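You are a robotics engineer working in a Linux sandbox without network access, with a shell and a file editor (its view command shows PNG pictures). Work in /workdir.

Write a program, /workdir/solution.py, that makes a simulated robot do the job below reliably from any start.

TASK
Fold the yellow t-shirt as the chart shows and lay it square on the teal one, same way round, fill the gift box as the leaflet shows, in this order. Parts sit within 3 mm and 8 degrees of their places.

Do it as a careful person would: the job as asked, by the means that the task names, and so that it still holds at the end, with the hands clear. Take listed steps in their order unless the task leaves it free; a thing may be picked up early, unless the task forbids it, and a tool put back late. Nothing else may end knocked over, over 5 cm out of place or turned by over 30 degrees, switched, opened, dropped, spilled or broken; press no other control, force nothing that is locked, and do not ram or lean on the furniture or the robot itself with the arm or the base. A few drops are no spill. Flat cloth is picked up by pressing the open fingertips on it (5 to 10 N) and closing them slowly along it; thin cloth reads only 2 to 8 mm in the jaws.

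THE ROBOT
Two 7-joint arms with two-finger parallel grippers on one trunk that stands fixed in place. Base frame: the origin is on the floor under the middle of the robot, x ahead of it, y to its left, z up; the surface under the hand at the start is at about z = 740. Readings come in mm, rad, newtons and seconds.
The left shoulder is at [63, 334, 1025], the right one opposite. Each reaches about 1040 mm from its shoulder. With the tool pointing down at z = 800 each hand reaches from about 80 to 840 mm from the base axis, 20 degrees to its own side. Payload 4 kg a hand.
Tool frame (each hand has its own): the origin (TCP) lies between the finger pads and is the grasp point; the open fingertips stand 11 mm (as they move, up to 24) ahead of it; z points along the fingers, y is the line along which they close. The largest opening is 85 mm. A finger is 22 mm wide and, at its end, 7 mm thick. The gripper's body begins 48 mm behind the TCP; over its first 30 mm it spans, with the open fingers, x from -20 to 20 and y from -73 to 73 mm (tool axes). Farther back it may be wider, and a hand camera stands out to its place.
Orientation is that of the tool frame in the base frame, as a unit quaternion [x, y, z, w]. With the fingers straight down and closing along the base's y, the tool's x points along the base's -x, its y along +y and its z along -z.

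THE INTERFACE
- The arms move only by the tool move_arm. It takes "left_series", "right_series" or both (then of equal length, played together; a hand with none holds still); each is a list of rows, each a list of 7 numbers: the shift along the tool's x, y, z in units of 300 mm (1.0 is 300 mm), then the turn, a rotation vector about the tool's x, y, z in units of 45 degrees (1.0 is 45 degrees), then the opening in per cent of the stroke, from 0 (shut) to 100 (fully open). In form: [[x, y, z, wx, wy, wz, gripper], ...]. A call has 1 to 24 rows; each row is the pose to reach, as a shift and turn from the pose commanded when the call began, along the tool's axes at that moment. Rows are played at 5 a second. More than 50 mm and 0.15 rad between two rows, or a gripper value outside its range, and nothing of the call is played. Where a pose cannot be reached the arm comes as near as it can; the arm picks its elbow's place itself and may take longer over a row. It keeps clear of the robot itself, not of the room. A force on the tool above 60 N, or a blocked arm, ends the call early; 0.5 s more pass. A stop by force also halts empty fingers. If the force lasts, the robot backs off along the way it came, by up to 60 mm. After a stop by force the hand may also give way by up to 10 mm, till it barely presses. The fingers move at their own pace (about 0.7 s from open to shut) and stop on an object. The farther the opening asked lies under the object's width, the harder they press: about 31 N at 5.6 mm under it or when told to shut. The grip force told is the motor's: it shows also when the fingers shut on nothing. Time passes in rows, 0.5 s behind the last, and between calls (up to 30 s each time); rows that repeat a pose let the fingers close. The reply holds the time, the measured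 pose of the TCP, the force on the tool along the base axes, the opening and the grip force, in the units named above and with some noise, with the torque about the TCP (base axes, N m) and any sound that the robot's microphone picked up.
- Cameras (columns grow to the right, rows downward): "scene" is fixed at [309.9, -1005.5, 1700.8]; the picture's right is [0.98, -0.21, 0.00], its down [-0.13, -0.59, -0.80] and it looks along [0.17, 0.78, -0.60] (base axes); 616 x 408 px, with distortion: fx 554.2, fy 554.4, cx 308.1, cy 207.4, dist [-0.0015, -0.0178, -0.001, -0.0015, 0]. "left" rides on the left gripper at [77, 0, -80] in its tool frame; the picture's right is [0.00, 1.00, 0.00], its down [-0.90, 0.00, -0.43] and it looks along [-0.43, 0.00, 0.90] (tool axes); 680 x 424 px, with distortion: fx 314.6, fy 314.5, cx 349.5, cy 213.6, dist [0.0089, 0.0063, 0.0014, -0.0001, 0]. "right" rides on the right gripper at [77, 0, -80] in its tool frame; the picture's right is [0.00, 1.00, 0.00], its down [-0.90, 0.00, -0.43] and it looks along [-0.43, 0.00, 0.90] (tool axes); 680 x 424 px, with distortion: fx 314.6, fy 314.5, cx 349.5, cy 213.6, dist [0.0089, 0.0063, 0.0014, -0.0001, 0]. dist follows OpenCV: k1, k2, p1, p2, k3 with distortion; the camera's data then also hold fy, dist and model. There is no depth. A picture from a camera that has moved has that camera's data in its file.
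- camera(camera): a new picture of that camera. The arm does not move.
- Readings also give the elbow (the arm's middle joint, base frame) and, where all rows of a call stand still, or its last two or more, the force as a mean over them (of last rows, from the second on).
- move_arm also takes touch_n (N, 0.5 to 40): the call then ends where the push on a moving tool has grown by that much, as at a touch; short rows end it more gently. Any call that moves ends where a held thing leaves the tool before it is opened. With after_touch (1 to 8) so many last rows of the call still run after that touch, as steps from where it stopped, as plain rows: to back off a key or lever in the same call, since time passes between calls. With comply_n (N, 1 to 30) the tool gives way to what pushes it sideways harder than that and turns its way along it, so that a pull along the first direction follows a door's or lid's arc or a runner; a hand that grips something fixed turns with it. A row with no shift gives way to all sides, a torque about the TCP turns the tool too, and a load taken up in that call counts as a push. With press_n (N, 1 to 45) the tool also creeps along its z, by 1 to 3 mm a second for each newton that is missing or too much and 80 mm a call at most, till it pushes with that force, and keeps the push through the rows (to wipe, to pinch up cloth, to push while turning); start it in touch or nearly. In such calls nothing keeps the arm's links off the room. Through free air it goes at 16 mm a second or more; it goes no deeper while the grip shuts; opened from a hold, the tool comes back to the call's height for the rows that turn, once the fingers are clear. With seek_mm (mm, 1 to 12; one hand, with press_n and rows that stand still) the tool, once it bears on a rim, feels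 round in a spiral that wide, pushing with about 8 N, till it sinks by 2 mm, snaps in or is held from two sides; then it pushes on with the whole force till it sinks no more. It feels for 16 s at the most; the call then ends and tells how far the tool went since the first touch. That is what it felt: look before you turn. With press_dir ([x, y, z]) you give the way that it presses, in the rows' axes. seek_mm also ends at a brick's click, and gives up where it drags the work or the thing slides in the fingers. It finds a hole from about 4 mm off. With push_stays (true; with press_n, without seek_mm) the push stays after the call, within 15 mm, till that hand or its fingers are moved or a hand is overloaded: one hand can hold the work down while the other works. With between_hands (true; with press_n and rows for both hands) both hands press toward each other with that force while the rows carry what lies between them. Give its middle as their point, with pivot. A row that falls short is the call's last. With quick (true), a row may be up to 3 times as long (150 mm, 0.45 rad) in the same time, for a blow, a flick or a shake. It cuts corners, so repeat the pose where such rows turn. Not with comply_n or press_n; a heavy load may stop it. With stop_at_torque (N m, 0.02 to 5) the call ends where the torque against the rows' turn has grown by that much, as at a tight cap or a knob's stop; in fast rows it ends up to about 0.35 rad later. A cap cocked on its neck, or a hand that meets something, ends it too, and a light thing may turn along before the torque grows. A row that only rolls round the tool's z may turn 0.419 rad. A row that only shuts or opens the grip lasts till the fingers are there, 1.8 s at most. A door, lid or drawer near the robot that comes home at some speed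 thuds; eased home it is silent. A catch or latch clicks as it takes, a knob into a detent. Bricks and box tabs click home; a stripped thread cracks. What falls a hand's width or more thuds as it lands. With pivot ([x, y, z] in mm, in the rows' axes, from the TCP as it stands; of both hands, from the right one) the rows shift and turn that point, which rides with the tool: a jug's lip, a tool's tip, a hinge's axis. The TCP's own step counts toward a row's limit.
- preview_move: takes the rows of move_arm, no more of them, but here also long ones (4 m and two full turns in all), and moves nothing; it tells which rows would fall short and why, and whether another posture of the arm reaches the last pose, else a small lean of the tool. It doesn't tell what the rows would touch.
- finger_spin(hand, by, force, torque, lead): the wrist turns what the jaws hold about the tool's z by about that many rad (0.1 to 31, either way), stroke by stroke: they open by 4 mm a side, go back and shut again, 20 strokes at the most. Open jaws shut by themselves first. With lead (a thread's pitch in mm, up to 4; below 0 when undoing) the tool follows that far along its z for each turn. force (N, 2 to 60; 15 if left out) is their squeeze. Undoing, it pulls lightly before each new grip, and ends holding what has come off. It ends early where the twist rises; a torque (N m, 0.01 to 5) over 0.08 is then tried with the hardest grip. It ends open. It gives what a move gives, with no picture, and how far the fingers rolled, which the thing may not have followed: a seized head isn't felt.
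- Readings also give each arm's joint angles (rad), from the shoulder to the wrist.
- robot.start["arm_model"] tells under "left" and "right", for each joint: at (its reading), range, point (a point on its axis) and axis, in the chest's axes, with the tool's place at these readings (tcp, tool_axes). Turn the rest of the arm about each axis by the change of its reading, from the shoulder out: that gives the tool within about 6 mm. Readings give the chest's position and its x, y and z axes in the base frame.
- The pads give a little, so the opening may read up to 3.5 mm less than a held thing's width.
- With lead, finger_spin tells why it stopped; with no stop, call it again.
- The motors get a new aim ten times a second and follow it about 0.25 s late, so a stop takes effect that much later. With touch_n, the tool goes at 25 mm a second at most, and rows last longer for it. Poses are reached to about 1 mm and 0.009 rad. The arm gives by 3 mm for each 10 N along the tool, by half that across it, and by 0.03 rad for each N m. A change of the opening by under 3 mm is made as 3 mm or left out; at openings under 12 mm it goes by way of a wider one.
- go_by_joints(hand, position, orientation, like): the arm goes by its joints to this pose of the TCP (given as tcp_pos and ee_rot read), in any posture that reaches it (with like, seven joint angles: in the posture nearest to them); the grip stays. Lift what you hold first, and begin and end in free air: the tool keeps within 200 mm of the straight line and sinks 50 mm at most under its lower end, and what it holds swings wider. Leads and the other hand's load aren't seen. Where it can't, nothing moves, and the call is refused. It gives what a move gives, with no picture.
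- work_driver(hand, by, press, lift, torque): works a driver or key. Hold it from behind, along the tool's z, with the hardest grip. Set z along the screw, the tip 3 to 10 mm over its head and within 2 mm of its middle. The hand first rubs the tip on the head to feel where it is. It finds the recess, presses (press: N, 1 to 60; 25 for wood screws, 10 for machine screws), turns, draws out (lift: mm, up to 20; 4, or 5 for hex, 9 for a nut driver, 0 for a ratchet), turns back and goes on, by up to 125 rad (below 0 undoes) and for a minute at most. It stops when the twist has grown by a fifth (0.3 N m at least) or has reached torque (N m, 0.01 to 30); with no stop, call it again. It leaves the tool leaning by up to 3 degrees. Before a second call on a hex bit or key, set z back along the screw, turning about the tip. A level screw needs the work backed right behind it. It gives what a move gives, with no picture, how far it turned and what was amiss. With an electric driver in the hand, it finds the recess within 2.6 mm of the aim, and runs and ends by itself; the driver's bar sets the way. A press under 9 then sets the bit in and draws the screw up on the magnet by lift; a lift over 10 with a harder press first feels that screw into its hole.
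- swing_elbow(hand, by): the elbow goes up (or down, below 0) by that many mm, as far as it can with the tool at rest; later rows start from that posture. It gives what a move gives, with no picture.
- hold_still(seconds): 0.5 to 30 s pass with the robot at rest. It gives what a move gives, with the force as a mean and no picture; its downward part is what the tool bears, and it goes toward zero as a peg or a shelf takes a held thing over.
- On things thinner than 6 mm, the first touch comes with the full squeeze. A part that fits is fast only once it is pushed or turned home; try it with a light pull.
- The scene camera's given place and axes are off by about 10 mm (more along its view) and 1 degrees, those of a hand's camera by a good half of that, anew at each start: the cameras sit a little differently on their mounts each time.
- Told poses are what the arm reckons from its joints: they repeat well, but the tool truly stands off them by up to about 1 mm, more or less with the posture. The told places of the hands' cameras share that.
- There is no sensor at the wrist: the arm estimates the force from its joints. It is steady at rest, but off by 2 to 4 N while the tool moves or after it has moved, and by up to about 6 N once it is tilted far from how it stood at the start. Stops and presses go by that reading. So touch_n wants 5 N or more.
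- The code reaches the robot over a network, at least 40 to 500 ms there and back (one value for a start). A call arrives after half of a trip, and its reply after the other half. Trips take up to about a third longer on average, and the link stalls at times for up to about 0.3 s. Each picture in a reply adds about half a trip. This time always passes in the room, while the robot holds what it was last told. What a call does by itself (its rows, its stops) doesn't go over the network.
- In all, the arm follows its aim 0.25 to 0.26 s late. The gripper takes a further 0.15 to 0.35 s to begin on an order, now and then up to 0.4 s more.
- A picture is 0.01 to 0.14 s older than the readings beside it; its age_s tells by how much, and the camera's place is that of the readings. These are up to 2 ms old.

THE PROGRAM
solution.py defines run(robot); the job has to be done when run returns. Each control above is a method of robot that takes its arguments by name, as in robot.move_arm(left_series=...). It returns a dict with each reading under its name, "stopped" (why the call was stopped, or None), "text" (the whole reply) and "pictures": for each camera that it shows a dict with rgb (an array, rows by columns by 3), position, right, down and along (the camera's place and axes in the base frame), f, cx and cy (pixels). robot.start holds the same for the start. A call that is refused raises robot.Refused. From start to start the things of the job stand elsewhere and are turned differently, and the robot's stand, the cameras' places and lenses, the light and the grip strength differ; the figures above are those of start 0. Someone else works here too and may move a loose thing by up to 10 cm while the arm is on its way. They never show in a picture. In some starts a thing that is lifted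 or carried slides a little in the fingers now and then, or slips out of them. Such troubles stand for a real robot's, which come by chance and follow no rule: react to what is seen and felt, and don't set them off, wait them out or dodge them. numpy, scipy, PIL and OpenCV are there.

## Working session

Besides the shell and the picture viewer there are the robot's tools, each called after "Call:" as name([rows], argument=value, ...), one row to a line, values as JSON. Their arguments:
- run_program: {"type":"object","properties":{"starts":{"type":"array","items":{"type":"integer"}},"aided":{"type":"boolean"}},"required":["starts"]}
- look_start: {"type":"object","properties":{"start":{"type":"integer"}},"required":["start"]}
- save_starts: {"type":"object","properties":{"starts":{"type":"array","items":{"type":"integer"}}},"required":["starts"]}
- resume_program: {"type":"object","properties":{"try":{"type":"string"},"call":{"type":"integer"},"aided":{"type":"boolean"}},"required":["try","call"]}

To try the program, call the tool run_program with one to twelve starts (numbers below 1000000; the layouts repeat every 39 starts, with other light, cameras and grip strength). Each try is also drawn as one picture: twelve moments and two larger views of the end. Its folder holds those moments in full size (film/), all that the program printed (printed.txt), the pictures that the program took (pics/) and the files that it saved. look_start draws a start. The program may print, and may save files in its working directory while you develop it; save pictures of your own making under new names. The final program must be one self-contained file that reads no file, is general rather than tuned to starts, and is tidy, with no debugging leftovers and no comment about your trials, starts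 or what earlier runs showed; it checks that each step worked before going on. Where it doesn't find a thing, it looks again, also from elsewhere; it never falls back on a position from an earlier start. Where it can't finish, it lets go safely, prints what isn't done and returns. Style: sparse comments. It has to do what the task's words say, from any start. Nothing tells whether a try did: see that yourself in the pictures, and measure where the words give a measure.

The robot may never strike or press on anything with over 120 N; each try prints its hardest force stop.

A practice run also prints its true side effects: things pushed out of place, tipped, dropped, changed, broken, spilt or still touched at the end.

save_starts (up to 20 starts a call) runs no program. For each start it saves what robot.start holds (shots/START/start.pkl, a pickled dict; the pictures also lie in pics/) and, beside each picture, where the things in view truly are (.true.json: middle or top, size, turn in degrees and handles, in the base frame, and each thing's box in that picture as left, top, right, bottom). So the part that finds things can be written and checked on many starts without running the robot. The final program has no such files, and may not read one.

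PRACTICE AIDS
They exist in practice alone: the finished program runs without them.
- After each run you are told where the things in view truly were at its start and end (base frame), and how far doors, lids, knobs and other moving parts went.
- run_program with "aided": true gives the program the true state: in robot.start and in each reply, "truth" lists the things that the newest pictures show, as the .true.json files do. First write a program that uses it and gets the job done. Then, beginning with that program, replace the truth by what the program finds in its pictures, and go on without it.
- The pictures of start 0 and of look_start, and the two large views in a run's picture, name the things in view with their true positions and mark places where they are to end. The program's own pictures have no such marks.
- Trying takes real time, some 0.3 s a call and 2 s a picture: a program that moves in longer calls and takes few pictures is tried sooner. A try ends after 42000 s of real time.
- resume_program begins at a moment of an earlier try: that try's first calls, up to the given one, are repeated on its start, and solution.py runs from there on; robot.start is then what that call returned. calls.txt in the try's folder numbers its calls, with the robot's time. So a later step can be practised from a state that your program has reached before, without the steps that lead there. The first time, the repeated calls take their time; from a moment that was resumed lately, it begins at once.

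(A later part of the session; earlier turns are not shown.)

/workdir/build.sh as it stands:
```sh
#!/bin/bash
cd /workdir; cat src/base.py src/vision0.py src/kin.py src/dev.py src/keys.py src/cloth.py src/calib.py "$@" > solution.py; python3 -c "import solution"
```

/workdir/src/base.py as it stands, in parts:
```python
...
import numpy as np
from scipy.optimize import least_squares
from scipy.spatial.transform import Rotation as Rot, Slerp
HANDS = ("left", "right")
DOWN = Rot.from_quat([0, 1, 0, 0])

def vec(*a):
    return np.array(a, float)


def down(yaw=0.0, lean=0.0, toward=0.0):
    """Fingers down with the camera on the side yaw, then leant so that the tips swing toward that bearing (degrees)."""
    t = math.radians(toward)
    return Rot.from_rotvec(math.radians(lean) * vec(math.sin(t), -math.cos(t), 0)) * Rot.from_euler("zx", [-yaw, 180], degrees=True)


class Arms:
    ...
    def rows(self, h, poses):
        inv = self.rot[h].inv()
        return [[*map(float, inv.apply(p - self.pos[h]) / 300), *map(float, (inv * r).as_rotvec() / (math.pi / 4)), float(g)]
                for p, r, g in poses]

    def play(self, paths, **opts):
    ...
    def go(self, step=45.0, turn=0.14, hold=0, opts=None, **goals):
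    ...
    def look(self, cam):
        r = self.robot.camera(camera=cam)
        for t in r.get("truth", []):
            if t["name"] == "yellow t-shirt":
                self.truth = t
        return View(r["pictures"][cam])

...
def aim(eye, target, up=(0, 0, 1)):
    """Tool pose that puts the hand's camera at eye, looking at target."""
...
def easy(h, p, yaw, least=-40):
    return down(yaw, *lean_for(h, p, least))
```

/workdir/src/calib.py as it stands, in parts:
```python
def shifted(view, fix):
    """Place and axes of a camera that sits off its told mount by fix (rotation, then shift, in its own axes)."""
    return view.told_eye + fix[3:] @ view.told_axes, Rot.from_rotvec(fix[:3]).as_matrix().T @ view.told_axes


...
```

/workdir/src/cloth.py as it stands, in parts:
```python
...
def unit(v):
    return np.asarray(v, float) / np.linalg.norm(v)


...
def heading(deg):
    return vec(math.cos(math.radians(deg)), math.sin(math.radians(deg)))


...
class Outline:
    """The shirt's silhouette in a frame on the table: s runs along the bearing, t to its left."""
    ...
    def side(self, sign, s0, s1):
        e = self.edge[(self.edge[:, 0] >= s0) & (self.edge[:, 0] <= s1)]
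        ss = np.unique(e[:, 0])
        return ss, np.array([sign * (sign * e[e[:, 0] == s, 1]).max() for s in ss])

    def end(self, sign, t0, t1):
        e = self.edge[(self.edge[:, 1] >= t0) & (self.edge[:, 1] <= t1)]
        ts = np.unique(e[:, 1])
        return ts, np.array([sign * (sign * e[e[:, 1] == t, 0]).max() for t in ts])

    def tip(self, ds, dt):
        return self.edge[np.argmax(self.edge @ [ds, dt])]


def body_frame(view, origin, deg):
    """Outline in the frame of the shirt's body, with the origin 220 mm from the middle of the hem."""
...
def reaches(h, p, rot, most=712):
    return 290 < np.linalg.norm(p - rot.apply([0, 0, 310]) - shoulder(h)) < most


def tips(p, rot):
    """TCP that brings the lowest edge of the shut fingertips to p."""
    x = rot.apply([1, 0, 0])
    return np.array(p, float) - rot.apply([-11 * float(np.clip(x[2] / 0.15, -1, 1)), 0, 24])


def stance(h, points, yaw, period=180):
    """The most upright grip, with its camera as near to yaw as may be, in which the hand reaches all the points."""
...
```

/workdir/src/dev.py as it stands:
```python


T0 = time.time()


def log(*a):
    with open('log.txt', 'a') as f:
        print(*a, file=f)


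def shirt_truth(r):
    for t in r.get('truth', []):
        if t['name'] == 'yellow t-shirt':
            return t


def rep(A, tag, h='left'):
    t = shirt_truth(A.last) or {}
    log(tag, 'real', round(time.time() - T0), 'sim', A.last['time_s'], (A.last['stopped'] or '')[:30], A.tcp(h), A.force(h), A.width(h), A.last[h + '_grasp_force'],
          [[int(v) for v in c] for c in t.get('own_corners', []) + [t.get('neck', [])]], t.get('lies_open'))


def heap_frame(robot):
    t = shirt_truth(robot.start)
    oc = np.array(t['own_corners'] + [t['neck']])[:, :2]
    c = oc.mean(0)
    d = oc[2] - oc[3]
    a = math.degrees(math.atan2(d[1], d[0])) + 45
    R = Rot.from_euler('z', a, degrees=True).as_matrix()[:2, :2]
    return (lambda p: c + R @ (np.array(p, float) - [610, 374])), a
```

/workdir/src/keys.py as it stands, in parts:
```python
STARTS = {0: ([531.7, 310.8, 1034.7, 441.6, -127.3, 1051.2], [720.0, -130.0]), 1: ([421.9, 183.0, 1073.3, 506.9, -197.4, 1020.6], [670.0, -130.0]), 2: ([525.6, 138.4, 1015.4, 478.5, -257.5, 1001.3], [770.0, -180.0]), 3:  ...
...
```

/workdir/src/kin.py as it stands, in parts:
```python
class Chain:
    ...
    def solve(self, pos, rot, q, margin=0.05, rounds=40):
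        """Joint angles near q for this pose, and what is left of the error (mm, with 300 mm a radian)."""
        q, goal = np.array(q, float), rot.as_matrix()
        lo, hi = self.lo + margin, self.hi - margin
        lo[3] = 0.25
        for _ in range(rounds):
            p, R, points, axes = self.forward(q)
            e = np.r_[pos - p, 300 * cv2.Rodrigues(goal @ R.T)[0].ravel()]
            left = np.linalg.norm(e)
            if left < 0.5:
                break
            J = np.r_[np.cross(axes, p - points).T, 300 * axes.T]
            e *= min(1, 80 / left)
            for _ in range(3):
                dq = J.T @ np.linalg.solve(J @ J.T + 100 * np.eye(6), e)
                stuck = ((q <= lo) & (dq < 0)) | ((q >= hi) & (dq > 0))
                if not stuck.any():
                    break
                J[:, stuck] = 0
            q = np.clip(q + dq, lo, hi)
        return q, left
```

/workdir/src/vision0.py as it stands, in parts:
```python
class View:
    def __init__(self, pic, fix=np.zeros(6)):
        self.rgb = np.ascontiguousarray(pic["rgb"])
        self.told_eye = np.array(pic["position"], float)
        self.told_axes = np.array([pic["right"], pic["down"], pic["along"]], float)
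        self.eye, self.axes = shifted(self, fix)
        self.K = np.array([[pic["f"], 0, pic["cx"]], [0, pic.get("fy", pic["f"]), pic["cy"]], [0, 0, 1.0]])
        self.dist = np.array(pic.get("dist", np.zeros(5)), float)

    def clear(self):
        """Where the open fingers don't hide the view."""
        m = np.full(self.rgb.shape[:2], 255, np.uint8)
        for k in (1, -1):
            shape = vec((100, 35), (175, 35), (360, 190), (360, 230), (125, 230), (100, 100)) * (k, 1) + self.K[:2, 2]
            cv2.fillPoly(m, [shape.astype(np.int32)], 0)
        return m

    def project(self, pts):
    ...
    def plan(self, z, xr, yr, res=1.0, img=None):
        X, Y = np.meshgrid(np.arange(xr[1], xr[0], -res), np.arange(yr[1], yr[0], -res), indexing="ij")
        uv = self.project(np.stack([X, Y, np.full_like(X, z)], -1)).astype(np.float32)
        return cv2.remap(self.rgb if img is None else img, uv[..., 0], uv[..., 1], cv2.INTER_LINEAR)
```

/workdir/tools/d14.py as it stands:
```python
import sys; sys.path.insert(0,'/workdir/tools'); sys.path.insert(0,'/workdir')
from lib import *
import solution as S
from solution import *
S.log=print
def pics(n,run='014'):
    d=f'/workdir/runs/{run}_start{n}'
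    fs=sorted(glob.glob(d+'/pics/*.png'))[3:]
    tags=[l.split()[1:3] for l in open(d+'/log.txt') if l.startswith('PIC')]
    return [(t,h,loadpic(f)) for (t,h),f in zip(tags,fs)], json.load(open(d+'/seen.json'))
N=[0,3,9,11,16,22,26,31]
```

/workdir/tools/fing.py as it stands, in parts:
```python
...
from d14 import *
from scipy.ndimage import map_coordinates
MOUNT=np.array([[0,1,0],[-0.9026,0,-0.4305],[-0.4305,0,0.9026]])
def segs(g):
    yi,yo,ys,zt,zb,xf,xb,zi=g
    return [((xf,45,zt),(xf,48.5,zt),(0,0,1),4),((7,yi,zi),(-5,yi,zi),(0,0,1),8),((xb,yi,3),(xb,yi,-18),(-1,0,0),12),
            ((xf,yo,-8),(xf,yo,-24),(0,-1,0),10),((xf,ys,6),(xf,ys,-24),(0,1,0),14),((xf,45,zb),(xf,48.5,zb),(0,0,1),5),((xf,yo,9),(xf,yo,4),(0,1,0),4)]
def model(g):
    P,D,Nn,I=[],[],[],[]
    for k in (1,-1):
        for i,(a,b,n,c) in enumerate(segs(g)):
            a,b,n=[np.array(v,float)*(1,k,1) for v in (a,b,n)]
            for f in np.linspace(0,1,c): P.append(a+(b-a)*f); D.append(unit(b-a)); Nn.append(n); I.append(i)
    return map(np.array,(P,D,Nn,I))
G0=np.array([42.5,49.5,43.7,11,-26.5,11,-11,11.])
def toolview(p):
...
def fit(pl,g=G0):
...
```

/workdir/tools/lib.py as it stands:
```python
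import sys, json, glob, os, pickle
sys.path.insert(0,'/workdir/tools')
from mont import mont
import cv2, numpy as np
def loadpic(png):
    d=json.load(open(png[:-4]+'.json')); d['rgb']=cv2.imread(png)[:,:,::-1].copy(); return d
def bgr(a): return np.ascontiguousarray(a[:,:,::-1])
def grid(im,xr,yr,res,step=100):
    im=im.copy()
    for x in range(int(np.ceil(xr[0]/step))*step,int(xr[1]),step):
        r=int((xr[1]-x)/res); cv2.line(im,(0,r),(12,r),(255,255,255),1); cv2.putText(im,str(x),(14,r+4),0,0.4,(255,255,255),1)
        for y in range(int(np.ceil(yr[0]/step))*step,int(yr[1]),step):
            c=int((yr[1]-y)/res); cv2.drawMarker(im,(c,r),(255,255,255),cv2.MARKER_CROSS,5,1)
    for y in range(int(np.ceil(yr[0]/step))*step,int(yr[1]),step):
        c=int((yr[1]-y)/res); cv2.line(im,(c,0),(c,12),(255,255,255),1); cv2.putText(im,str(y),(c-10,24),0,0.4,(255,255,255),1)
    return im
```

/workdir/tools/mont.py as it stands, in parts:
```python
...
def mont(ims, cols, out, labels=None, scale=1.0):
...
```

```bash
cd /workdir; cat > tools/fing2.py <<'E'
import sys; sys.path.insert(0,'/workdir/tools')
from fing import *
g=G0.copy()
sets=[[p for t,hh,p in pics(n)[0] if hh==h] for n in N for h in HANDS]
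F=pickle.load(open('/workdir/view/fix.pkl','rb')); ref=np.array([F[n,h,'all'] for n in N for h in HANDS])
for it in range(2):
    out=[fit(s,g) for s in sets]
    def res(x):
        P,D,Nn,I=model(x[:8]); r=[]
        fs=x[8:].reshape(-1,6)
        for f,(f0,_,(v,hit,n,ok)) in zip(fs,out):
            v.eye,v.axes=shifted(v,f); r.append(np.sum((v.project(P)-hit)*n,1)*ok)
        r.append((x[:8]-G0)*[2,1,.1,3,.5,3,1,1]); r.append((fs-ref).mean(0)*[1000,1000,0,0,0,0])
        return np.concatenate(r)
    x=least_squares(res,np.r_[g,np.concatenate([o[0] for o in out])],loss='soft_l1',f_scale=.3,x_scale='jac',max_nfev=15).x
    g=x[:8]; print(g.round(2))
fs=np.array([o[0] for o in out]); k=np.r_[[57.3]*3,1,1,1]
print('std',[np.std(o[1]).round(2) for o in out])
I=list(model(g))[3]; print([ (np.mean([o[1][I==i] for o in out]).round(2),np.std([o[1][I==i] for o in out]).round(2)) for i in range(7)])
print('mean',(fs.mean(0)*k).round(2),'sd',(fs.std(0)*k).round(2)); print('diff',((fs-ref).mean(0)*k).round(2),(np.median(np.abs(fs-ref),0)*1.48*k).round(2))
print(((fs-ref)*k).round(2)[:,:3].T)
E
python3 tools/fing2.py
```

```text
[ 42.57  48.93  43.84  11.02 -27.43  11.01 -11.15  10.25]
[ 42.54  48.93  43.87  11.06 -27.98  11.   -11.04   9.58]
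std [np.float64(0.27), np.float64(0.35), np.float64(0.4), np.float64(0.34), np.float64(0.42), np.float64(0.45), np.float64(0.35), np.float64(0.32), np.float64(0.39), np.float64(0.31), np.float64(0.27), np.float64(0.39), np.float64(0.33), np.float64(0.28), np.float64(0.26), np.float64(0.41)]
[(np.float64(-0.09), np.float64(0.67)), (np.float64(0.03), np.float64(0.14)), (np.float64(0.02), np.float64(0.15)), (np.float64(-0.01), np.float64(0.09)), (np.float64(-0.02), np.float64(0.15)), (np.float64(-0.0), np.float64(0.16)), (np.float64(0.58), np.float64(0.9))]
mean [ 0.09 -0.13  0.04  0.13  0.33  0.15] sd [0.36 0.27 0.39 3.36 2.97 7.01]
diff [0.17 0.06 0.02 0.5  1.03 0.16] [0.32 0.09 0.15 1.55 1.42 0.73]
[[-0.02 -0.01  0.04  0.05  0.2   0.16  0.25  0.24  0.24  0.2   0.3   0.38
   0.26  0.23  0.37 -0.1 ]
 [-0.03 -0.07  0.16  0.05  0.04  0.01  0.12  0.27 -0.05  0.28  0.1   0.03
  -0.1   0.04  0.11  0.02]
 [-0.16  0.05 -0.35 -0.18 -0.05  0.    0.06  0.82  0.11 -0.2   0.07 -0.19
   0.09 -0.05  0.07  0.22]]
```

```bash
cd /workdir; python3 - <<'E'
s=open('tools/fing.py').read()
a=s.index('    return [((xf,45'); b=s.index('def model')
s=s[:a]+'''    return [((6,yi,zi),(-5,yi,zi),(0,0,1),10),((xb,yi,4),(xb,yi,-20),(-1,0,0),14),
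            ((xf,yo,-4),(xf,yo,-24),(0,-1,0),12),((xf,ys,8),(xf,ys,-24),(0,1,0),16),((xf,44.8,zb),(xf,48,zb),(0,0,1),6)]
'''+s[b:]
s=s.replace("G0=np.array([42.5,49.5,43.7,11,-26.5,11,-11,11.])","G0=np.array([42.5,48.9,43.8,11,-26.6,11,-11,11.])")
open('tools/fing.py','w').write(s)
s=open('tools/fing2.py').read()
s=s.replace("[2,1,.1,3,.5,3,1,1]","[5,.1,.1,3,.1,5,1,5]").replace("[1000,1000,0,0,0,0]","[3000,0,0,0,0,0]").replace("range(7)","range(5)").replace("range(2):","range(3):").replace("max_nfev=15","max_nfev=40")
open('tools/fing2.py','w').write(s)
E
python3 tools/fing2.py | sed 's/np.float64//g'
```

```text
[ 42.5   48.87  43.78  11.   -26.51  11.   -11.1   11.  ]
[ 42.5   48.89  43.8   11.   -26.49  11.   -11.08  11.  ]
[ 42.5   48.88  43.79  11.   -26.5   11.   -11.08  11.  ]
std [(0.24), (0.29), (0.28), (0.28), (0.28), (0.24), (0.27), (0.31), (0.3), (0.29), (0.27), (0.22), (0.24), (0.27), (0.25), (0.27)]
[((-0.01), (0.1)), ((0.0), (0.14)), ((-0.01), (0.09)), ((0.1), (0.49)), ((0.01), (0.11))]
mean [-0.05 -0.12  0.03  0.09 -0.23  1.11] sd [0.36 0.27 0.38 3.38 2.94 7.  ]
diff [0.03 0.07 0.01 0.47 0.48 1.11] [0.19 0.11 0.12 1.61 0.99 1.21]
[[-0.12 -0.16 -0.04 -0.15  0.11  0.02  0.13  0.02  0.1   0.04  0.19  0.21
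   0.14  0.06  0.24 -0.25]
 [-0.02 -0.05  0.14  0.03  0.02  0.04  0.13  0.35 -0.02  0.28  0.09  0.02
  -0.07  0.08  0.1   0.08]
 [-0.15  0.04 -0.33 -0.17 -0.04 -0.02  0.05  0.78  0.09 -0.2   0.07 -0.18
   0.06 -0.06  0.07  0.18]]
```

```bash
cd /workdir; cat > src/calib.py <<'E'


def mount_error(view, grey):
    """How a hand's camera sits off its told mount, from the edges of the open finger pads in its picture."""
    edges = (((6, 42.5, 11), (-5, 42.5, 11), (0, 0, 1), 10), ((-11.1, 42.5, 4), (-11.1, 42.5, -20), (-1, 0, 0), 14),
             ((11, 48.9, -4), (11, 48.9, -24), (0, -1, 0), 12), ((11, 44.8, -26.5), (11, 48, -26.5), (0, 0, 1), 6))
    spots, along, bright = np.array([np.array([p, p + unit(np.subtract(b, a)), p + n]) * (1, k, 1) for k in (1, -1)
                                     for a, b, n, count in edges for p in np.linspace(a, b, count)]).transpose(1, 0, 2)
    view.told_eye, view.told_axes = CAMERA_AT, CAMERA_AXES

    def seen(fix, points=spots):
        return view.correct(fix).project(points)

    fix = np.zeros(6)
    across = (seen(fix, along) - seen(fix))[:, ::-1] * (1, -1)
    across *= (np.sign(np.sum(across * (seen(fix, bright) - seen(fix)), 1)) / np.linalg.norm(across, axis=1))[:, None]
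    gy, gx = np.gradient(cv2.GaussianBlur(np.log(grey + 20), (0, 0), 2))
    steps = np.arange(-12, 12.1, 0.75)
    shifts = np.array(list(itertools.product(steps, steps, 2 * steps)))
    c = (spots - CAMERA_AT) @ CAMERA_AXES.T - shifts[:, None]
    u, v = (np.rint(c[..., i] / c[..., 2] * view.K[i, i] + view.K[i, 2]).astype(int).clip(0, grey.shape[1 - i] - 1) for i in (0, 1))
    fix[3:] = shifts[np.minimum(gx[v, u] * across[:, 0] + gy[v, u] * across[:, 1], 0.1).sum(1).argmax()]
    sharp, spread = cv2.GaussianBlur(grey, (0, 0), 0.8), vec(0.007, 0.007, 0.007, 4, 4, 8)
    for reach in (4, 2.5, 2):
        hits, rise = edge_near(sharp, seen(fix), across, reach)
        fix = least_squares(lambda f: np.r_[np.sum((seen(f) - hits) * across, 1) * (rise > 2), 0.15 * f / spread],
                            fix, loss="cauchy", f_scale=0.3, x_scale=spread).x
    return fix


def edge_near(image, spots, across, reach):
    """Where the image rises most steeply along each direction within reach of its spot, and by how much a pixel."""
    steps = np.arange(-reach - 0.5, reach + 0.51, 0.1)
    at = spots[:, None] + across[:, None] * steps[:, None]
    profile = map_coordinates(image, [at[..., 1], at[..., 0]], order=3, mode="nearest")
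    rise = profile[:, 10:] - profile[:, :-10]
    return spots + across * steps[5:-5][rise.argmax(1)][:, None], rise.max(1)
E
python3 - <<'E'
s=open('src/vision0.py').read()
s=s.replace("        self.eye, self.axes = shifted(self, fix)\n","        self.correct(fix)\n")
s=s.replace("    def clear(self):",'''    def correct(self, fix):
        """Moves the camera off its told place by fix: a rotation and a shift in its own axes."""
        self.eye = self.told_eye + fix[3:] @ self.told_axes
        self.axes = Rot.from_rotvec(fix[:3]).as_matrix().T @ self.told_axes
        return self

    def clear(self):''')
open('src/vision0.py','w').write(s)
s=open('src/base.py').read()
s=s.replace("from scipy.optimize","from scipy.ndimage import map_coordinates\nfrom scipy.optimize")
s=s.replace("DOWN = Rot.from_quat([0, 1, 0, 0])","CAMERA_AT = np.array([76.5, 0, -80.6])\nCAMERA_AXES = np.array([[0, 1, 0], [-0.9026, 0, -0.4305], [-0.4305, 0, 0.9026]])")
open('src/base.py','w').write(s)
E
./build.sh; python3 - <<'E' | sed 's/np.float64//g'
import sys; sys.path.insert(0,'tools')
from d14 import *
np.set_printoptions(suppress=True,linewidth=200)
k=np.r_[[57.3]*3,1,1,1]; F={}; D={1:[],3:[],5:[]}
G=lambda pl: np.mean([cv2.cvtColor(p['rgb'],cv2.COLOR_RGB2GRAY) for p in pl],0).astype(np.float32)
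col={}
for n in N:
    P,seen=pics(n)
    for h in HANDS:
        pl=[p for t,hh,p in P if hh==h]
        t=time.time(); F[n,h]=f=mount_error(View(pl[0]),G(pl)); t=time.time()-t
        st=loadpic(f'runs/014_start{n}/pics/000_{h}.png')
        for m in D: D[m].append((mount_error(View(pl[0]),G(([st]+pl)[:m]))-f)*k)
        v=View(pl[0],f); pl_=v.plan(740,(330,560),(-300,400) if h=='left' else (-500,100),4).reshape(-1,3); tab=np.median(pl_,0)
        for t_,hh,p in P:
            if hh!=h: continue
            v=View(p,f); bx,by=STARTS[n][1]
            pts={k_:[*x['centre'][:2],x['foot_top_z'][1]] for k_,x in seen.items() if 'foot_top_z' in x and k_.split()[-1] in('case','tin','bottle','stick') or k_=='wipes box'}
            pts.update(foam=[bx-60,by-100,765],rim=[bx,by+164.5,768],floor=[bx,by+157,744],teal=[bx-60,by+55,765],yellow=np.r_[seen['yellow t-shirt']['centre'][:2],790],cloth=[bx-54,by-262,780],mat=[bx-50,by-480,741])
            for k_,q in pts.items():
                u=v.project(q).round().astype(int)
                if 3<u[0]<676 and 3<u[1]<250:
                    c=v.rgb[u[1]-1:u[1]+2,u[0]-1:u[0]+2].reshape(-1,3).mean(0); q_=np.log((c+6)/(tab+6))
                    col.setdefault(k_,[]).append([q_[0]-q_[1],q_[2]-q_[1],q_.mean()])
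        col.setdefault('TABLE',[]).append([np.log(tab[0]/tab[1]),np.log(tab[2]/tab[1]),tab[1]])
print(t)
for m in D: print(m,np.abs(D[m]).max(0).round(2),np.median(np.abs(D[m]),0).round(2))
for k_,c in col.items(): print(k_,len(c),np.percentile(c,[3,50,97],axis=0).T.round(2).tolist())
pickle.dump(F,open('view/fix.pkl','wb'))
E
```

```text
0.1217646598815918
1 [0.26 0.2  0.64 1.06 0.37 0.41] [0.07 0.07 0.02 0.13 0.09 0.02]
3 [0.13 0.1  0.05 0.23 0.19 0.08] [0.03 0.03 0.01 0.04 0.04 0.02]
5 [0.08 0.12 0.6  0.88 0.11 0.42] [0.02 0.03 0.01 0.07 0.03 0.02]
small glasses case 40 [[-0.35, -0.19, -0.07], [0.56, 0.66, 0.75], [-0.66, -0.38, -0.21]]
strap tin 49 [[0.12, 0.13, 0.15], [0.12, 0.14, 0.15], [-0.06, 0.12, 0.25]]
lens mist bottle 43 [[0.3, 0.54, 0.64], [0.36, 0.77, 0.89], [-0.35, -0.14, 0.12]]
sun stick 45 [[0.29, 0.59, 0.73], [-1.1, -0.58, -0.11], [-0.55, -0.24, 0.12]]
wipes box 54 [[-0.72, -0.69, -0.63], [-0.44, -0.42, -0.38], [-0.66, -0.53, -0.4]]
foam 96 [[0.1, 0.15, 0.16], [0.07, 0.09, 0.14], [-0.03, 0.28, 0.49]]
floor 103 [[-0.47, 0.88, 0.99], [-0.24, -0.03, 0.1], [-1.47, -0.86, -0.36]]
teal 110 [[-0.61, -0.54, -0.42], [0.09, 0.1, 0.12], [-0.61, -0.44, -0.31]]
yellow 43 [[0.33, 0.35, 0.37], [-0.85, -0.8, -0.65], [-0.41, -0.32, -0.1]]
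rim 92 [[0.18, 0.73, 1.01], [-0.18, -0.06, -0.03], [-1.16, -0.53, -0.15]]
cloth 69 [[-0.56, -0.53, -0.48], [0.5, 0.56, 0.6], [-0.52, -0.32, -0.16]]
mat 25 [[0.11, 0.12, 0.14], [0.11, 0.12, 0.14], [-0.14, -0.02, 0.07]]
TABLE 16 [[-0.2, -0.15, -0.09], [-0.2, -0.16, -0.08], [137.6, 190.0, 229.2]]
```

```bash
cd /workdir; rm -f view/a.png; python3 - <<'E' | sed 's/np.float64//g'
import sys; sys.path.insert(0,'tools')
from d14 import *
F=pickle.load(open('view/fix.pkl','rb')); ims=[]
for n in (3,26):
    P,seen=pics(n); bx,by=STARTS[n][1]
    vs=[View(p,F[n,h]) for t,h,p in P if t=='pocket']+[View(p,F[n,h]) for t,h,p in P if t=='cal' and h=='right'][2:3]
    for v in vs:
        xr,yr=(bx-140,bx+140),(by-175,by-35)
        im=bgr(v.plan(764,xr,yr,0.35))
        for x in range(-130,140,10):
            for y in range(-170,-35,10):
                cv2.circle(im,(round((-35-y)/.35),round((140-x)/.35)),1,(255,0,0) if x%50==0 or y%50==0 else (0,160,255),-1)
        ims.append(im)
mont(ims[:4],4,'view/a.png')
E
```

```text
(no output)
```

View /workdir/view/a.png

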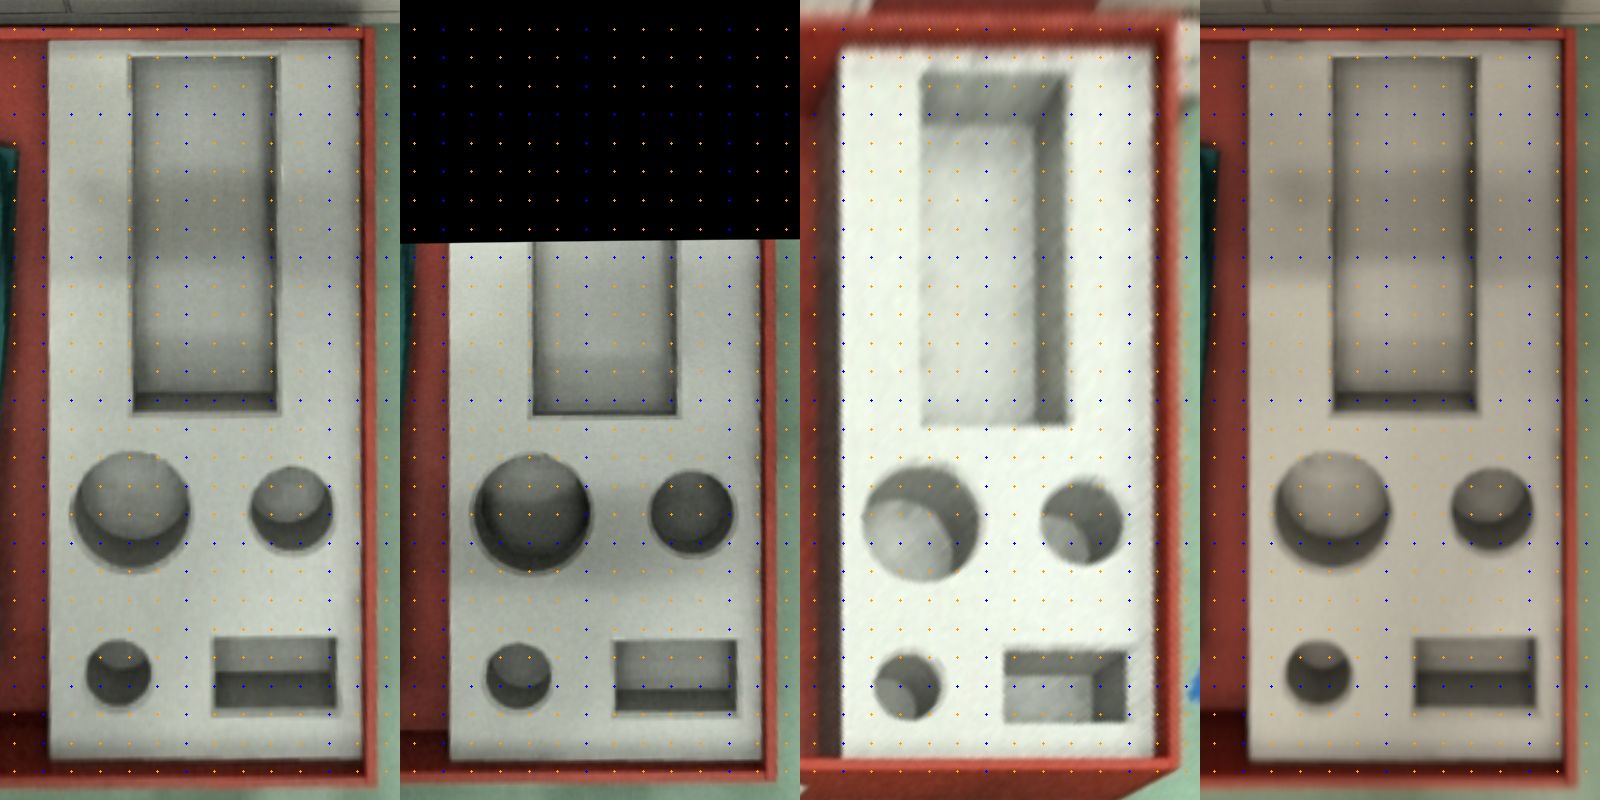

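```bash
cd /workdir; python3 - <<'E' | sed 's/np.float64//g'
import sys; sys.path.insert(0,'tools')
from d14 import *
np.set_printoptions(suppress=True,linewidth=200)
F=pickle.load(open('view/fix.pkl','rb'))
def ring(c,size):
    if len(size)==1:
        a=np.linspace(0,2*np.pi,24,endpoint=False); n=np.c_[np.cos(a),np.sin(a)]; return c+n*size[0]/2,n
    P,Nn=[],[]
    for i in (0,1):
        for k in (1,-1):
            for f in np.linspace(-.4,.4,6):
                p=np.zeros(2); n=np.zeros(2); p[i]=k*size[i]/2; p[1-i]=f*size[1-i]; n[i]=k; P.append(c+p); Nn.append(n)
    return np.array(P),np.array(Nn)
x0=np.array([759.5, 58,-106.6,126,51, -38,-81.2,41, -38,-137,29, -95.5,-76.3,23, -95.5,-131.2,25,43])
def mod(x):
    r=[ring(x[1:3],x[3:5]),ring(x[5:7],x[7:8]),ring(x[8:10],x[10:11]),ring(x[11:13],x[13:14]),ring(x[14:16],x[16:18])]
    return np.vstack([a for a,b in r]),np.vstack([b for a,b in r])
V=[]
for n in N:
    P,seen=pics(n)
    V+=[(n,t,View(p,F[n,h])) for t,h,p in P if t in('pocket','cal') and h=='right']
x=x0; off=np.zeros((len(V),2))
for it in range(3):
    obs=[]; P,Nn=mod(x)
    for (n,t,v),o in zip(V,off):
        b=np.array(STARTS[n][1]); W=lambda P: np.c_[P+b+o,np.full(len(P),x[0])]
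        u=v.project(W(P)); d=v.project(W(P+Nn[:,::-1]*(1,-1)))-u; a=d[:,::-1]*(1,-1); a/=np.linalg.norm(a,axis=1,keepdims=True); a*=np.sign(np.sum(a*(v.project(W(P+Nn))-u),1))[:,None]
        g=cv2.GaussianBlur(cv2.cvtColor(v.rgb,cv2.COLOR_RGB2GRAY).astype(np.float32),(0,0),.7)
        hit,rise=edge_near(g,u,a,3); ok=(rise>4)&(u[:,1]>3)&(u[:,1]<260)&(u[:,0]>3)&(u[:,0]<676)
        obs.append((b,hit,a,ok*(1 if t=='pocket' else .5)))
    def res(z):
        P,_=mod(z[:18]); o=z[18:].reshape(-1,2)
        return np.concatenate([np.sum((v.project(np.c_[P+b+oo,np.full(len(P),z[0])])-hit)*a,1).clip(-50,50)*ok for (n,t,v),(b,hit,a,ok),oo in zip(V,obs,o)]+[o.ravel()*.7])
    z=least_squares(res,np.r_[x,off.ravel()],loss='cauchy',f_scale=.4,max_nfev=10).x; x=z[:18]; off=z[18:].reshape(-1,2)
print(x.round(2))
for n in N: print(n,[tuple(o.round(1)) for (m,t,v),o in zip(V,off) if m==n])
E
```

```text
[ 760.13   57.68 -106.32  126.39   51.63  -40.24  -80.53   41.43  -40.17 -137.43   29.34  -98.21  -75.56   23.43  -98.19 -131.48   25.64   43.55]
0 [((-1.8), (0.9)), ((-0.0), (1.5)), ((-0.7), (1.5)), ((-1.1), (1.5)), ((-1.1), (1.2)), ((-1.1), (0.5)), ((-1.0), (0.1))]
3 [((0.7), (-0.2)), ((1.1), (0.4)), ((0.2), (0.8)), ((0.2), (0.9)), ((0.3), (0.7)), ((-0.3), (-0.1)), ((-0.2), (-0.2))]
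9 [((-0.7), (-0.2)), ((0.1), (0.5)), ((-0.5), (-0.1)), ((-0.5), (0.4)), ((-0.4), (-0.1)), ((0.1), (-0.5)), ((-0.5), (-0.2))]
11 [((1.0), (-1.3)), ((0.6), (0.3)), ((3.3), (-0.9)), ((3.5), (-0.3)), ((3.5), (-0.2)), ((1.5), (-0.2)), ((2.5), (-0.6))]
16 [((-1.5), (-1.1)), ((0.9), (-1.2)), ((1.2), (-1.9)), ((1.2), (-1.8)), ((1.2), (-1.8)), ((-0.5), (-1.6)), ((-0.8), (-1.3))]
22 [((1.1), (0.3)), ((0.7), (1.8)), ((-0.4), (0.4)), ((-0.1), (0.3)), ((0.6), (-0.2)), ((0.4), (-0.1)), ((0.3), (0.4))]
26 [((-0.5), (0.4)), ((1.1), (-0.0)), ((0.5), (0.3)), ((0.0), (0.3)), ((0.0), (0.2)), ((-0.4), (-0.3)), ((-0.3), (-0.3))]
31 [((0.2), (-1.3)), ((0.2), (-0.2)), ((0.0), (-1.3)), ((0.2), (-1.0)), ((-2.0), (-0.1)), ((-0.3), (0.2)), ((-0.4), (0.2))]
```

```bash
cd /workdir; cat > src/exp11.py <<'E'


def save(name, o):
    im = o.rgb[::-1, ::-1, ::-1].copy()
    for s in range(-300, 301, 50):
        for t in range(-300, 301, 50):
            cv2.drawMarker(im, (o.span - 1 - t, o.span - 1 - s), (255, 255, 255), cv2.MARKER_CROSS, 9 if s == 0 or t == 0 else 3, 1)
    cv2.imwrite(name + '.jpg', im)


def gaze(eye, target, roll):
    pos, rot = aim(eye, target, np.r_[heading(roll), 0.3])
    rot = rot * Rot.from_euler('y', -10, degrees=True)
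    return np.array(eye, float) - rot.apply([77, 0, -80]), rot


def survey(A, c, z=1370):
    A.go(left=(*gaze([c[0] - 20, c[1], z], [c[0] + 10, c[1], 740], 0), 100), right=(*gaze([c[0] - 40, c[1] - 380, 930], [c[0], c[1], 740], 90), 100), step=49, turn=0.149)
    A.look('right')
    r = A.robot.camera(camera='left'); v = View(r['pictures']['left'])
    if not hasattr(A, 'fix'):
        A.fix = mount_error(View(r['pictures']['left']), cv2.cvtColor(v.rgb, cv2.COLOR_RGB2GRAY).astype(np.float32)); log('fix', A.fix)
    t = shirt_truth(r); log('truth', {k: t[k] for k in ('centre', 'top_z', 'lies_open')})
    return v.correct(A.fix)


def leaning(h, points, toward, least=0):
    for lean in range(least, 75, 3):
        rot = down(toward, lean, toward)
        if all(reaches(h, tips(p, rot), rot) for p in points):
            break
    return rot


def clear(A, paths):
    t = A.robot.preview_move(**{h + '_series': A.rows(h, p) for h, p in paths.items()})['text']
    log('preview', t[:200])
    return 'every row is in reach' in t


def pinch(A, grips, opening=40):
    A.go(**{h: (tips(p + vec(0, 0, 35), r), r, opening) for h, (p, r, d) in grips.items()})
    A.go(**{h: (tips(p, r), r) for h, (p, r, d) in grips.items()}, step=20)
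    A.play({h: [(A.pos[h] + d * f, r, g * opening) for f, g in ((0, .66), (.33, .33), (.66, 0), (1, 0))] for h, (p, r, d) in grips.items()})
    A.go(**{h: (A.pos[h] + vec(0, 0, 6), None) for h in grips})
    for h in grips: rep(A, 'up6', h)


def arc(p, q, r0, r1, n=12, rise=0.8):
    d = np.linalg.norm((q - p)[:2]); hgt = q[2] - p[2]
    R = (d * d + hgt * hgt) / (2 * d); end = math.pi - math.asin(hgt / R); u = np.r_[unit((q - p)[:2]), 0]
    sl = Slerp([0, 1], Rot.concatenate([r0, r1])); out = []
    for k in range(1, n + 1):
        f = end * k / n
        x = p + u * R * (1 - math.cos(f)) + vec(0, 0, max(R * math.sin(f) * (1 - (1 - rise) * math.sin(math.pi * k / n)), 6))
        out.append((tips(x, sl(k / n)), sl(k / n), 0))
    return out


def run(robot):
    A = Arms(robot)
    c, deg = vec(560, 232), 3
    bx, by = 720, -230
    v = survey(A, c)
    o, deg = body_frame(v, c, deg); save('s0', o); c = o.origin
    P = lambda s, t, z=742.5: np.r_[o.at(s, t), z]
    for k in (1, -1):
        hem = o.tip(1, k); sl = o.tip(-0.35, k)
        hem = vec(np.median(o.end(1, *sorted((110 * k, 135 * k)))[1]), np.median(o.side(k, hem[0] - 40, hem[0] - 20)[1]))
        log('hem', hem, 'sleeve', sl)
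        pts = {'left': hem - [20, 13 * k], 'right': sl - [-16, 14 * k]}
        inward = np.r_[-k * o.n, 0]
        rots = {'left': stance('left', [P(*pts['left'])], deg), 'right': leaning('right', [P(*pts['right'])], 90 + deg, 30)}
        grips, arcs = {}, {}
        for h, (s, t) in pts.items():
            y = rots[h].apply([0, 1, 0])
            grips[h] = (P(s, t), rots[h], y * (y @ inward) * 15)
            d = abs(t) - 91 - 18
            arcs[h] = arc(P(s, t) + grips[h][2], P(s, k * (91 - math.sqrt(d * d - 18 ** 2)), 770), rots[h], rots[h])
        clear(A, {h: [(tips(grips[h][0] + vec(0, 0, 100), rots[h]), rots[h], 40), (tips(grips[h][0], rots[h]), rots[h], 40)] + arcs[h][1::2] for h in HANDS})
        A.go(**{h: (tips(grips[h][0] + vec(0, 0, 100), rots[h]), rots[h], 40) for h in HANDS})
        pinch(A, grips)
        A.play(arcs)
        A.look('left'); A.look('right')
        A.go(left=(None, None, 40), right=(None, None, 40))
        A.go(**{h: (A.pos[h] + 30 * inward + vec(0, 0, 70), None) for h in HANDS})
        A.look('left'); A.look('right')
        v = survey(A, c)
        o = Outline(v, c, deg, z=748); save('s%d' % (2 - (k > 0)), o)
        log('sides', [[int(np.median(o.side(k, s, s + 20)[1])) for k in (1, -1)] for s in (-180, -100, 0, 100, 180)], 'ends', o.tip(1, 0), o.tip(-1, 0))
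    hem = np.median(o.end(1, -60, 60)[1]); top = o.tip(-1, 0)[0]
    grips, arcs = {}, {}
    for h, k in (('left', 1), ('right', -1)):
        t = np.median(o.side(k, hem - 40, hem - 15)[1]) - 12 * k
        r = stance(h, [P(hem - 15, t)], deg)
        y = r.apply([0, 1, 0]); inward = np.r_[-k * o.n, 0]
        grips[h] = (P(hem - 15, t), r, y * (y @ inward) * 15)
        fold = top + 222; d = hem - 15 - fold - 25
        arcs[h] = arc(P(hem - 15, t) + grips[h][2], P(fold - math.sqrt(d * d - 30 ** 2), t - 10 * k, 795), r, down(deg), 16, 0.75)
    A.go(**{h: (tips(p + vec(0, 0, 120), r), r, 40) for h, (p, r, d) in grips.items()})
    pinch(A, grips)
    A.play(arcs)
    A.look('left'); A.look('right')
    A.go(left=(None, None, 40), right=(None, None, 40))
    A.go(**{h: (A.pos[h] + np.r_[-30 * o.a, 70], None) for h in HANDS})
    v = survey(A, o.at(-110, 0), z=1150)
    o = Outline(v, c, deg, z=755); save('s3', o)
    top = o.tip(-1, 0)[0]; fold = np.median(o.end(1, -60, 60)[1])
    log('packet', top, fold, [[int(np.median(o.side(k, s, s + 20)[1])) for k in (1, -1)] for s in (-190, -120, -50)])
    grips = {}
    for h, k in (('left', 1), ('right', -1)):
        t = np.median(o.side(k, fold - 50, fold - 20)[1]) - 18 * k
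        r = stance(h, [P(fold - 14, t)], deg + 90)
        y = r.apply([0, 1, 0]); inward = np.r_[-o.a, 0]
        grips[h] = (P(fold - 14, t), down(deg + 90 * k), inward * 15)
    A.go(**{h: (tips(p + vec(0, 0, 120), r), r, 45) for h, (p, r, d) in grips.items()})
    pinch(A, grips, 45)
    A.look('left'); A.look('right')
    half = np.linalg.norm(A.pos['left'] - A.pos['right']) / 2 + 1
    L = fold - top - 20
    def two(x, y, z, **kw):
        g = {}
        for h, k in (('left', 1), ('right', -1)):
            p = vec(x, y + k * half, z); r = easy(h, p + vec(0, 0, 24), 90 * k); g[h] = (p - r.apply([0, 0, 24]), r)
        A.go(**g, **kw)
    m = o.at(fold - 30, 0)
    two(m[0] - 60, m[1], 742 + 130, step=35)
    two(m[0] - 130, m[1], 742 + 330, step=35, hold=2); rep(A, 'hang'); rep(A, 'hang', 'right')
    A.look('scene')
    near, yt = bx - 3 - 111, by + 55
    two(near + 100, yt, 770 + L + 90)
    two(near + 232, yt, 770 + L + 25, hold=3); A.look('scene')
    two(near + 15, yt, 770 + 35, step=25); rep(A, 'laid'); rep(A, 'laid', 'right')
    A.look('left'); A.look('right'); A.look('scene')
    A.go(left=(None, None, 45), right=(None, None, 45))
    A.go(**{h: (A.pos[h] + vec(-30, 0, 90), None) for h in HANDS})
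    A.go(left=(*gaze([bx - 100, yt + 330, 930], [bx, yt, 770], -90), 100), right=(*gaze([bx - 30, yt, 1130], [bx, yt, 770], 0), 100))
    v = A.look('right'); log('truth', A.truth); A.look('left')
    save('s4', Outline(v, vec(bx - 3, yt), 0, z=785))
E
./build.sh src/exp11.py
```

```text
(no output)
```

Call:
resume_program(try="011_start25", call=42, aided=true)

```text
start 25: the program crashed; ended at 186 s after 52 calls; force stops 0; side effects: none; picture: runs/015_start25/film.png
truly, at the start (base frame, mm): yellow t-shirt middle [724.0, 265.0, 761.0], its own corners (two of the hem, then the upper outer ends) [[690.0, 274.0, 750.0], [717.0, 272.0, 741.0], [727.0, 209.0, 741.0], [674.0, 349.0, 741.0]], the middle of its top edge [776.0, 296.0, 743.0], 23% lying open; small glasses case middle [413.0, -37.0, 759.0], turned -40.0 degrees; strap tin middle [513.0, -250.0, 757.0], turned -79.0 degrees; lens mist bottle middle [548.0, -415.0, 783.0], turned -48.0 degrees; sun stick middle [541.0, -192.0, 771.0], turned 50.0 degrees; wipes box middle [515.0, -137.0, 770.0], turned 117.0 degrees; blue cloth middle [666.0, -492.0, 762.0], its own corners [[679.0, -545.0, 740.0], [778.0, -497.0, 740.0], [721.0, -546.0, 771.0], [630.0, -425.0, 740.0]], 20% lying open; folded teal t-shirt middle [717.0, -175.0, 754.0], turned -90.0 degrees; gift box middle [720.0, -230.0, 754.0], turned -90.0 degrees
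truly, at the end (base frame, mm): yellow t-shirt middle [441.0, 222.0, 761.0], its own corners (two of the hem, then the upper outer ends) [[404.0, 279.0, 787.0], [367.0, 186.0, 759.0], [404.0, 192.0, 758.0], [433.0, 208.0, 749.0]], the middle of its top edge [334.0, 217.0, 742.0], 21% lying open; small glasses case middle [413.0, -37.0, 759.0], turned -40.0 degrees; strap tin middle [513.0, -250.0, 757.0], turned -79.0 degrees; lens mist bottle middle [548.0, -415.0, 783.0], turned -48.0 degrees; sun stick middle [541.0, -192.0, 771.0], turned 50.0 degrees; wipes box middle [515.0, -137.0, 770.0], turned 117.0 degrees; folded teal t-shirt middle [717.0, -175.0, 754.0], turned -90.0 degrees
Traceback (most recent call last):
  File "solution.py", line 511, in run
    pinch(A, grips, 45)
    ~~~~~^^^^^^^^^^^^^^
  File "solution.py", line 438, in pinch
    A.play({h: [(A.pos[h] + d * f, r, g * opening) for f, g in ((0, .66), (.33, .33), (.66, 0), (1, 0))] for h, (p, r, d) in grips.items()})
    ~~~~~~^^^^^^^^^^^^^^^^^^^^^^^^^^^^^^^^^^^^^^^^^^^^^^^^^^^^^^^^^^^^^^^^^^^^^^^^^^^^^^^^^^^^^^^^^^^^^^^^^^^^^^^^^^^^^^^^^^^^^^^^^^^^^^^^^^
  File "solution.py", line 57, in play
    self.last = self.robot.move_arm(**{h + "_series": self.rows(h, p) for h, p in part.items()}, **opts)
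                ~~~~~~~~~~~~~~~~~~~^^^^^^^^^^^^^^^^^^^^^^^^^^^^^^^^^^^^^^^^^^^^^^^^^^^^^^^^^^^^^^^^^^^^^
Refused: row 1 steps farther than a row can; nothing moved
```

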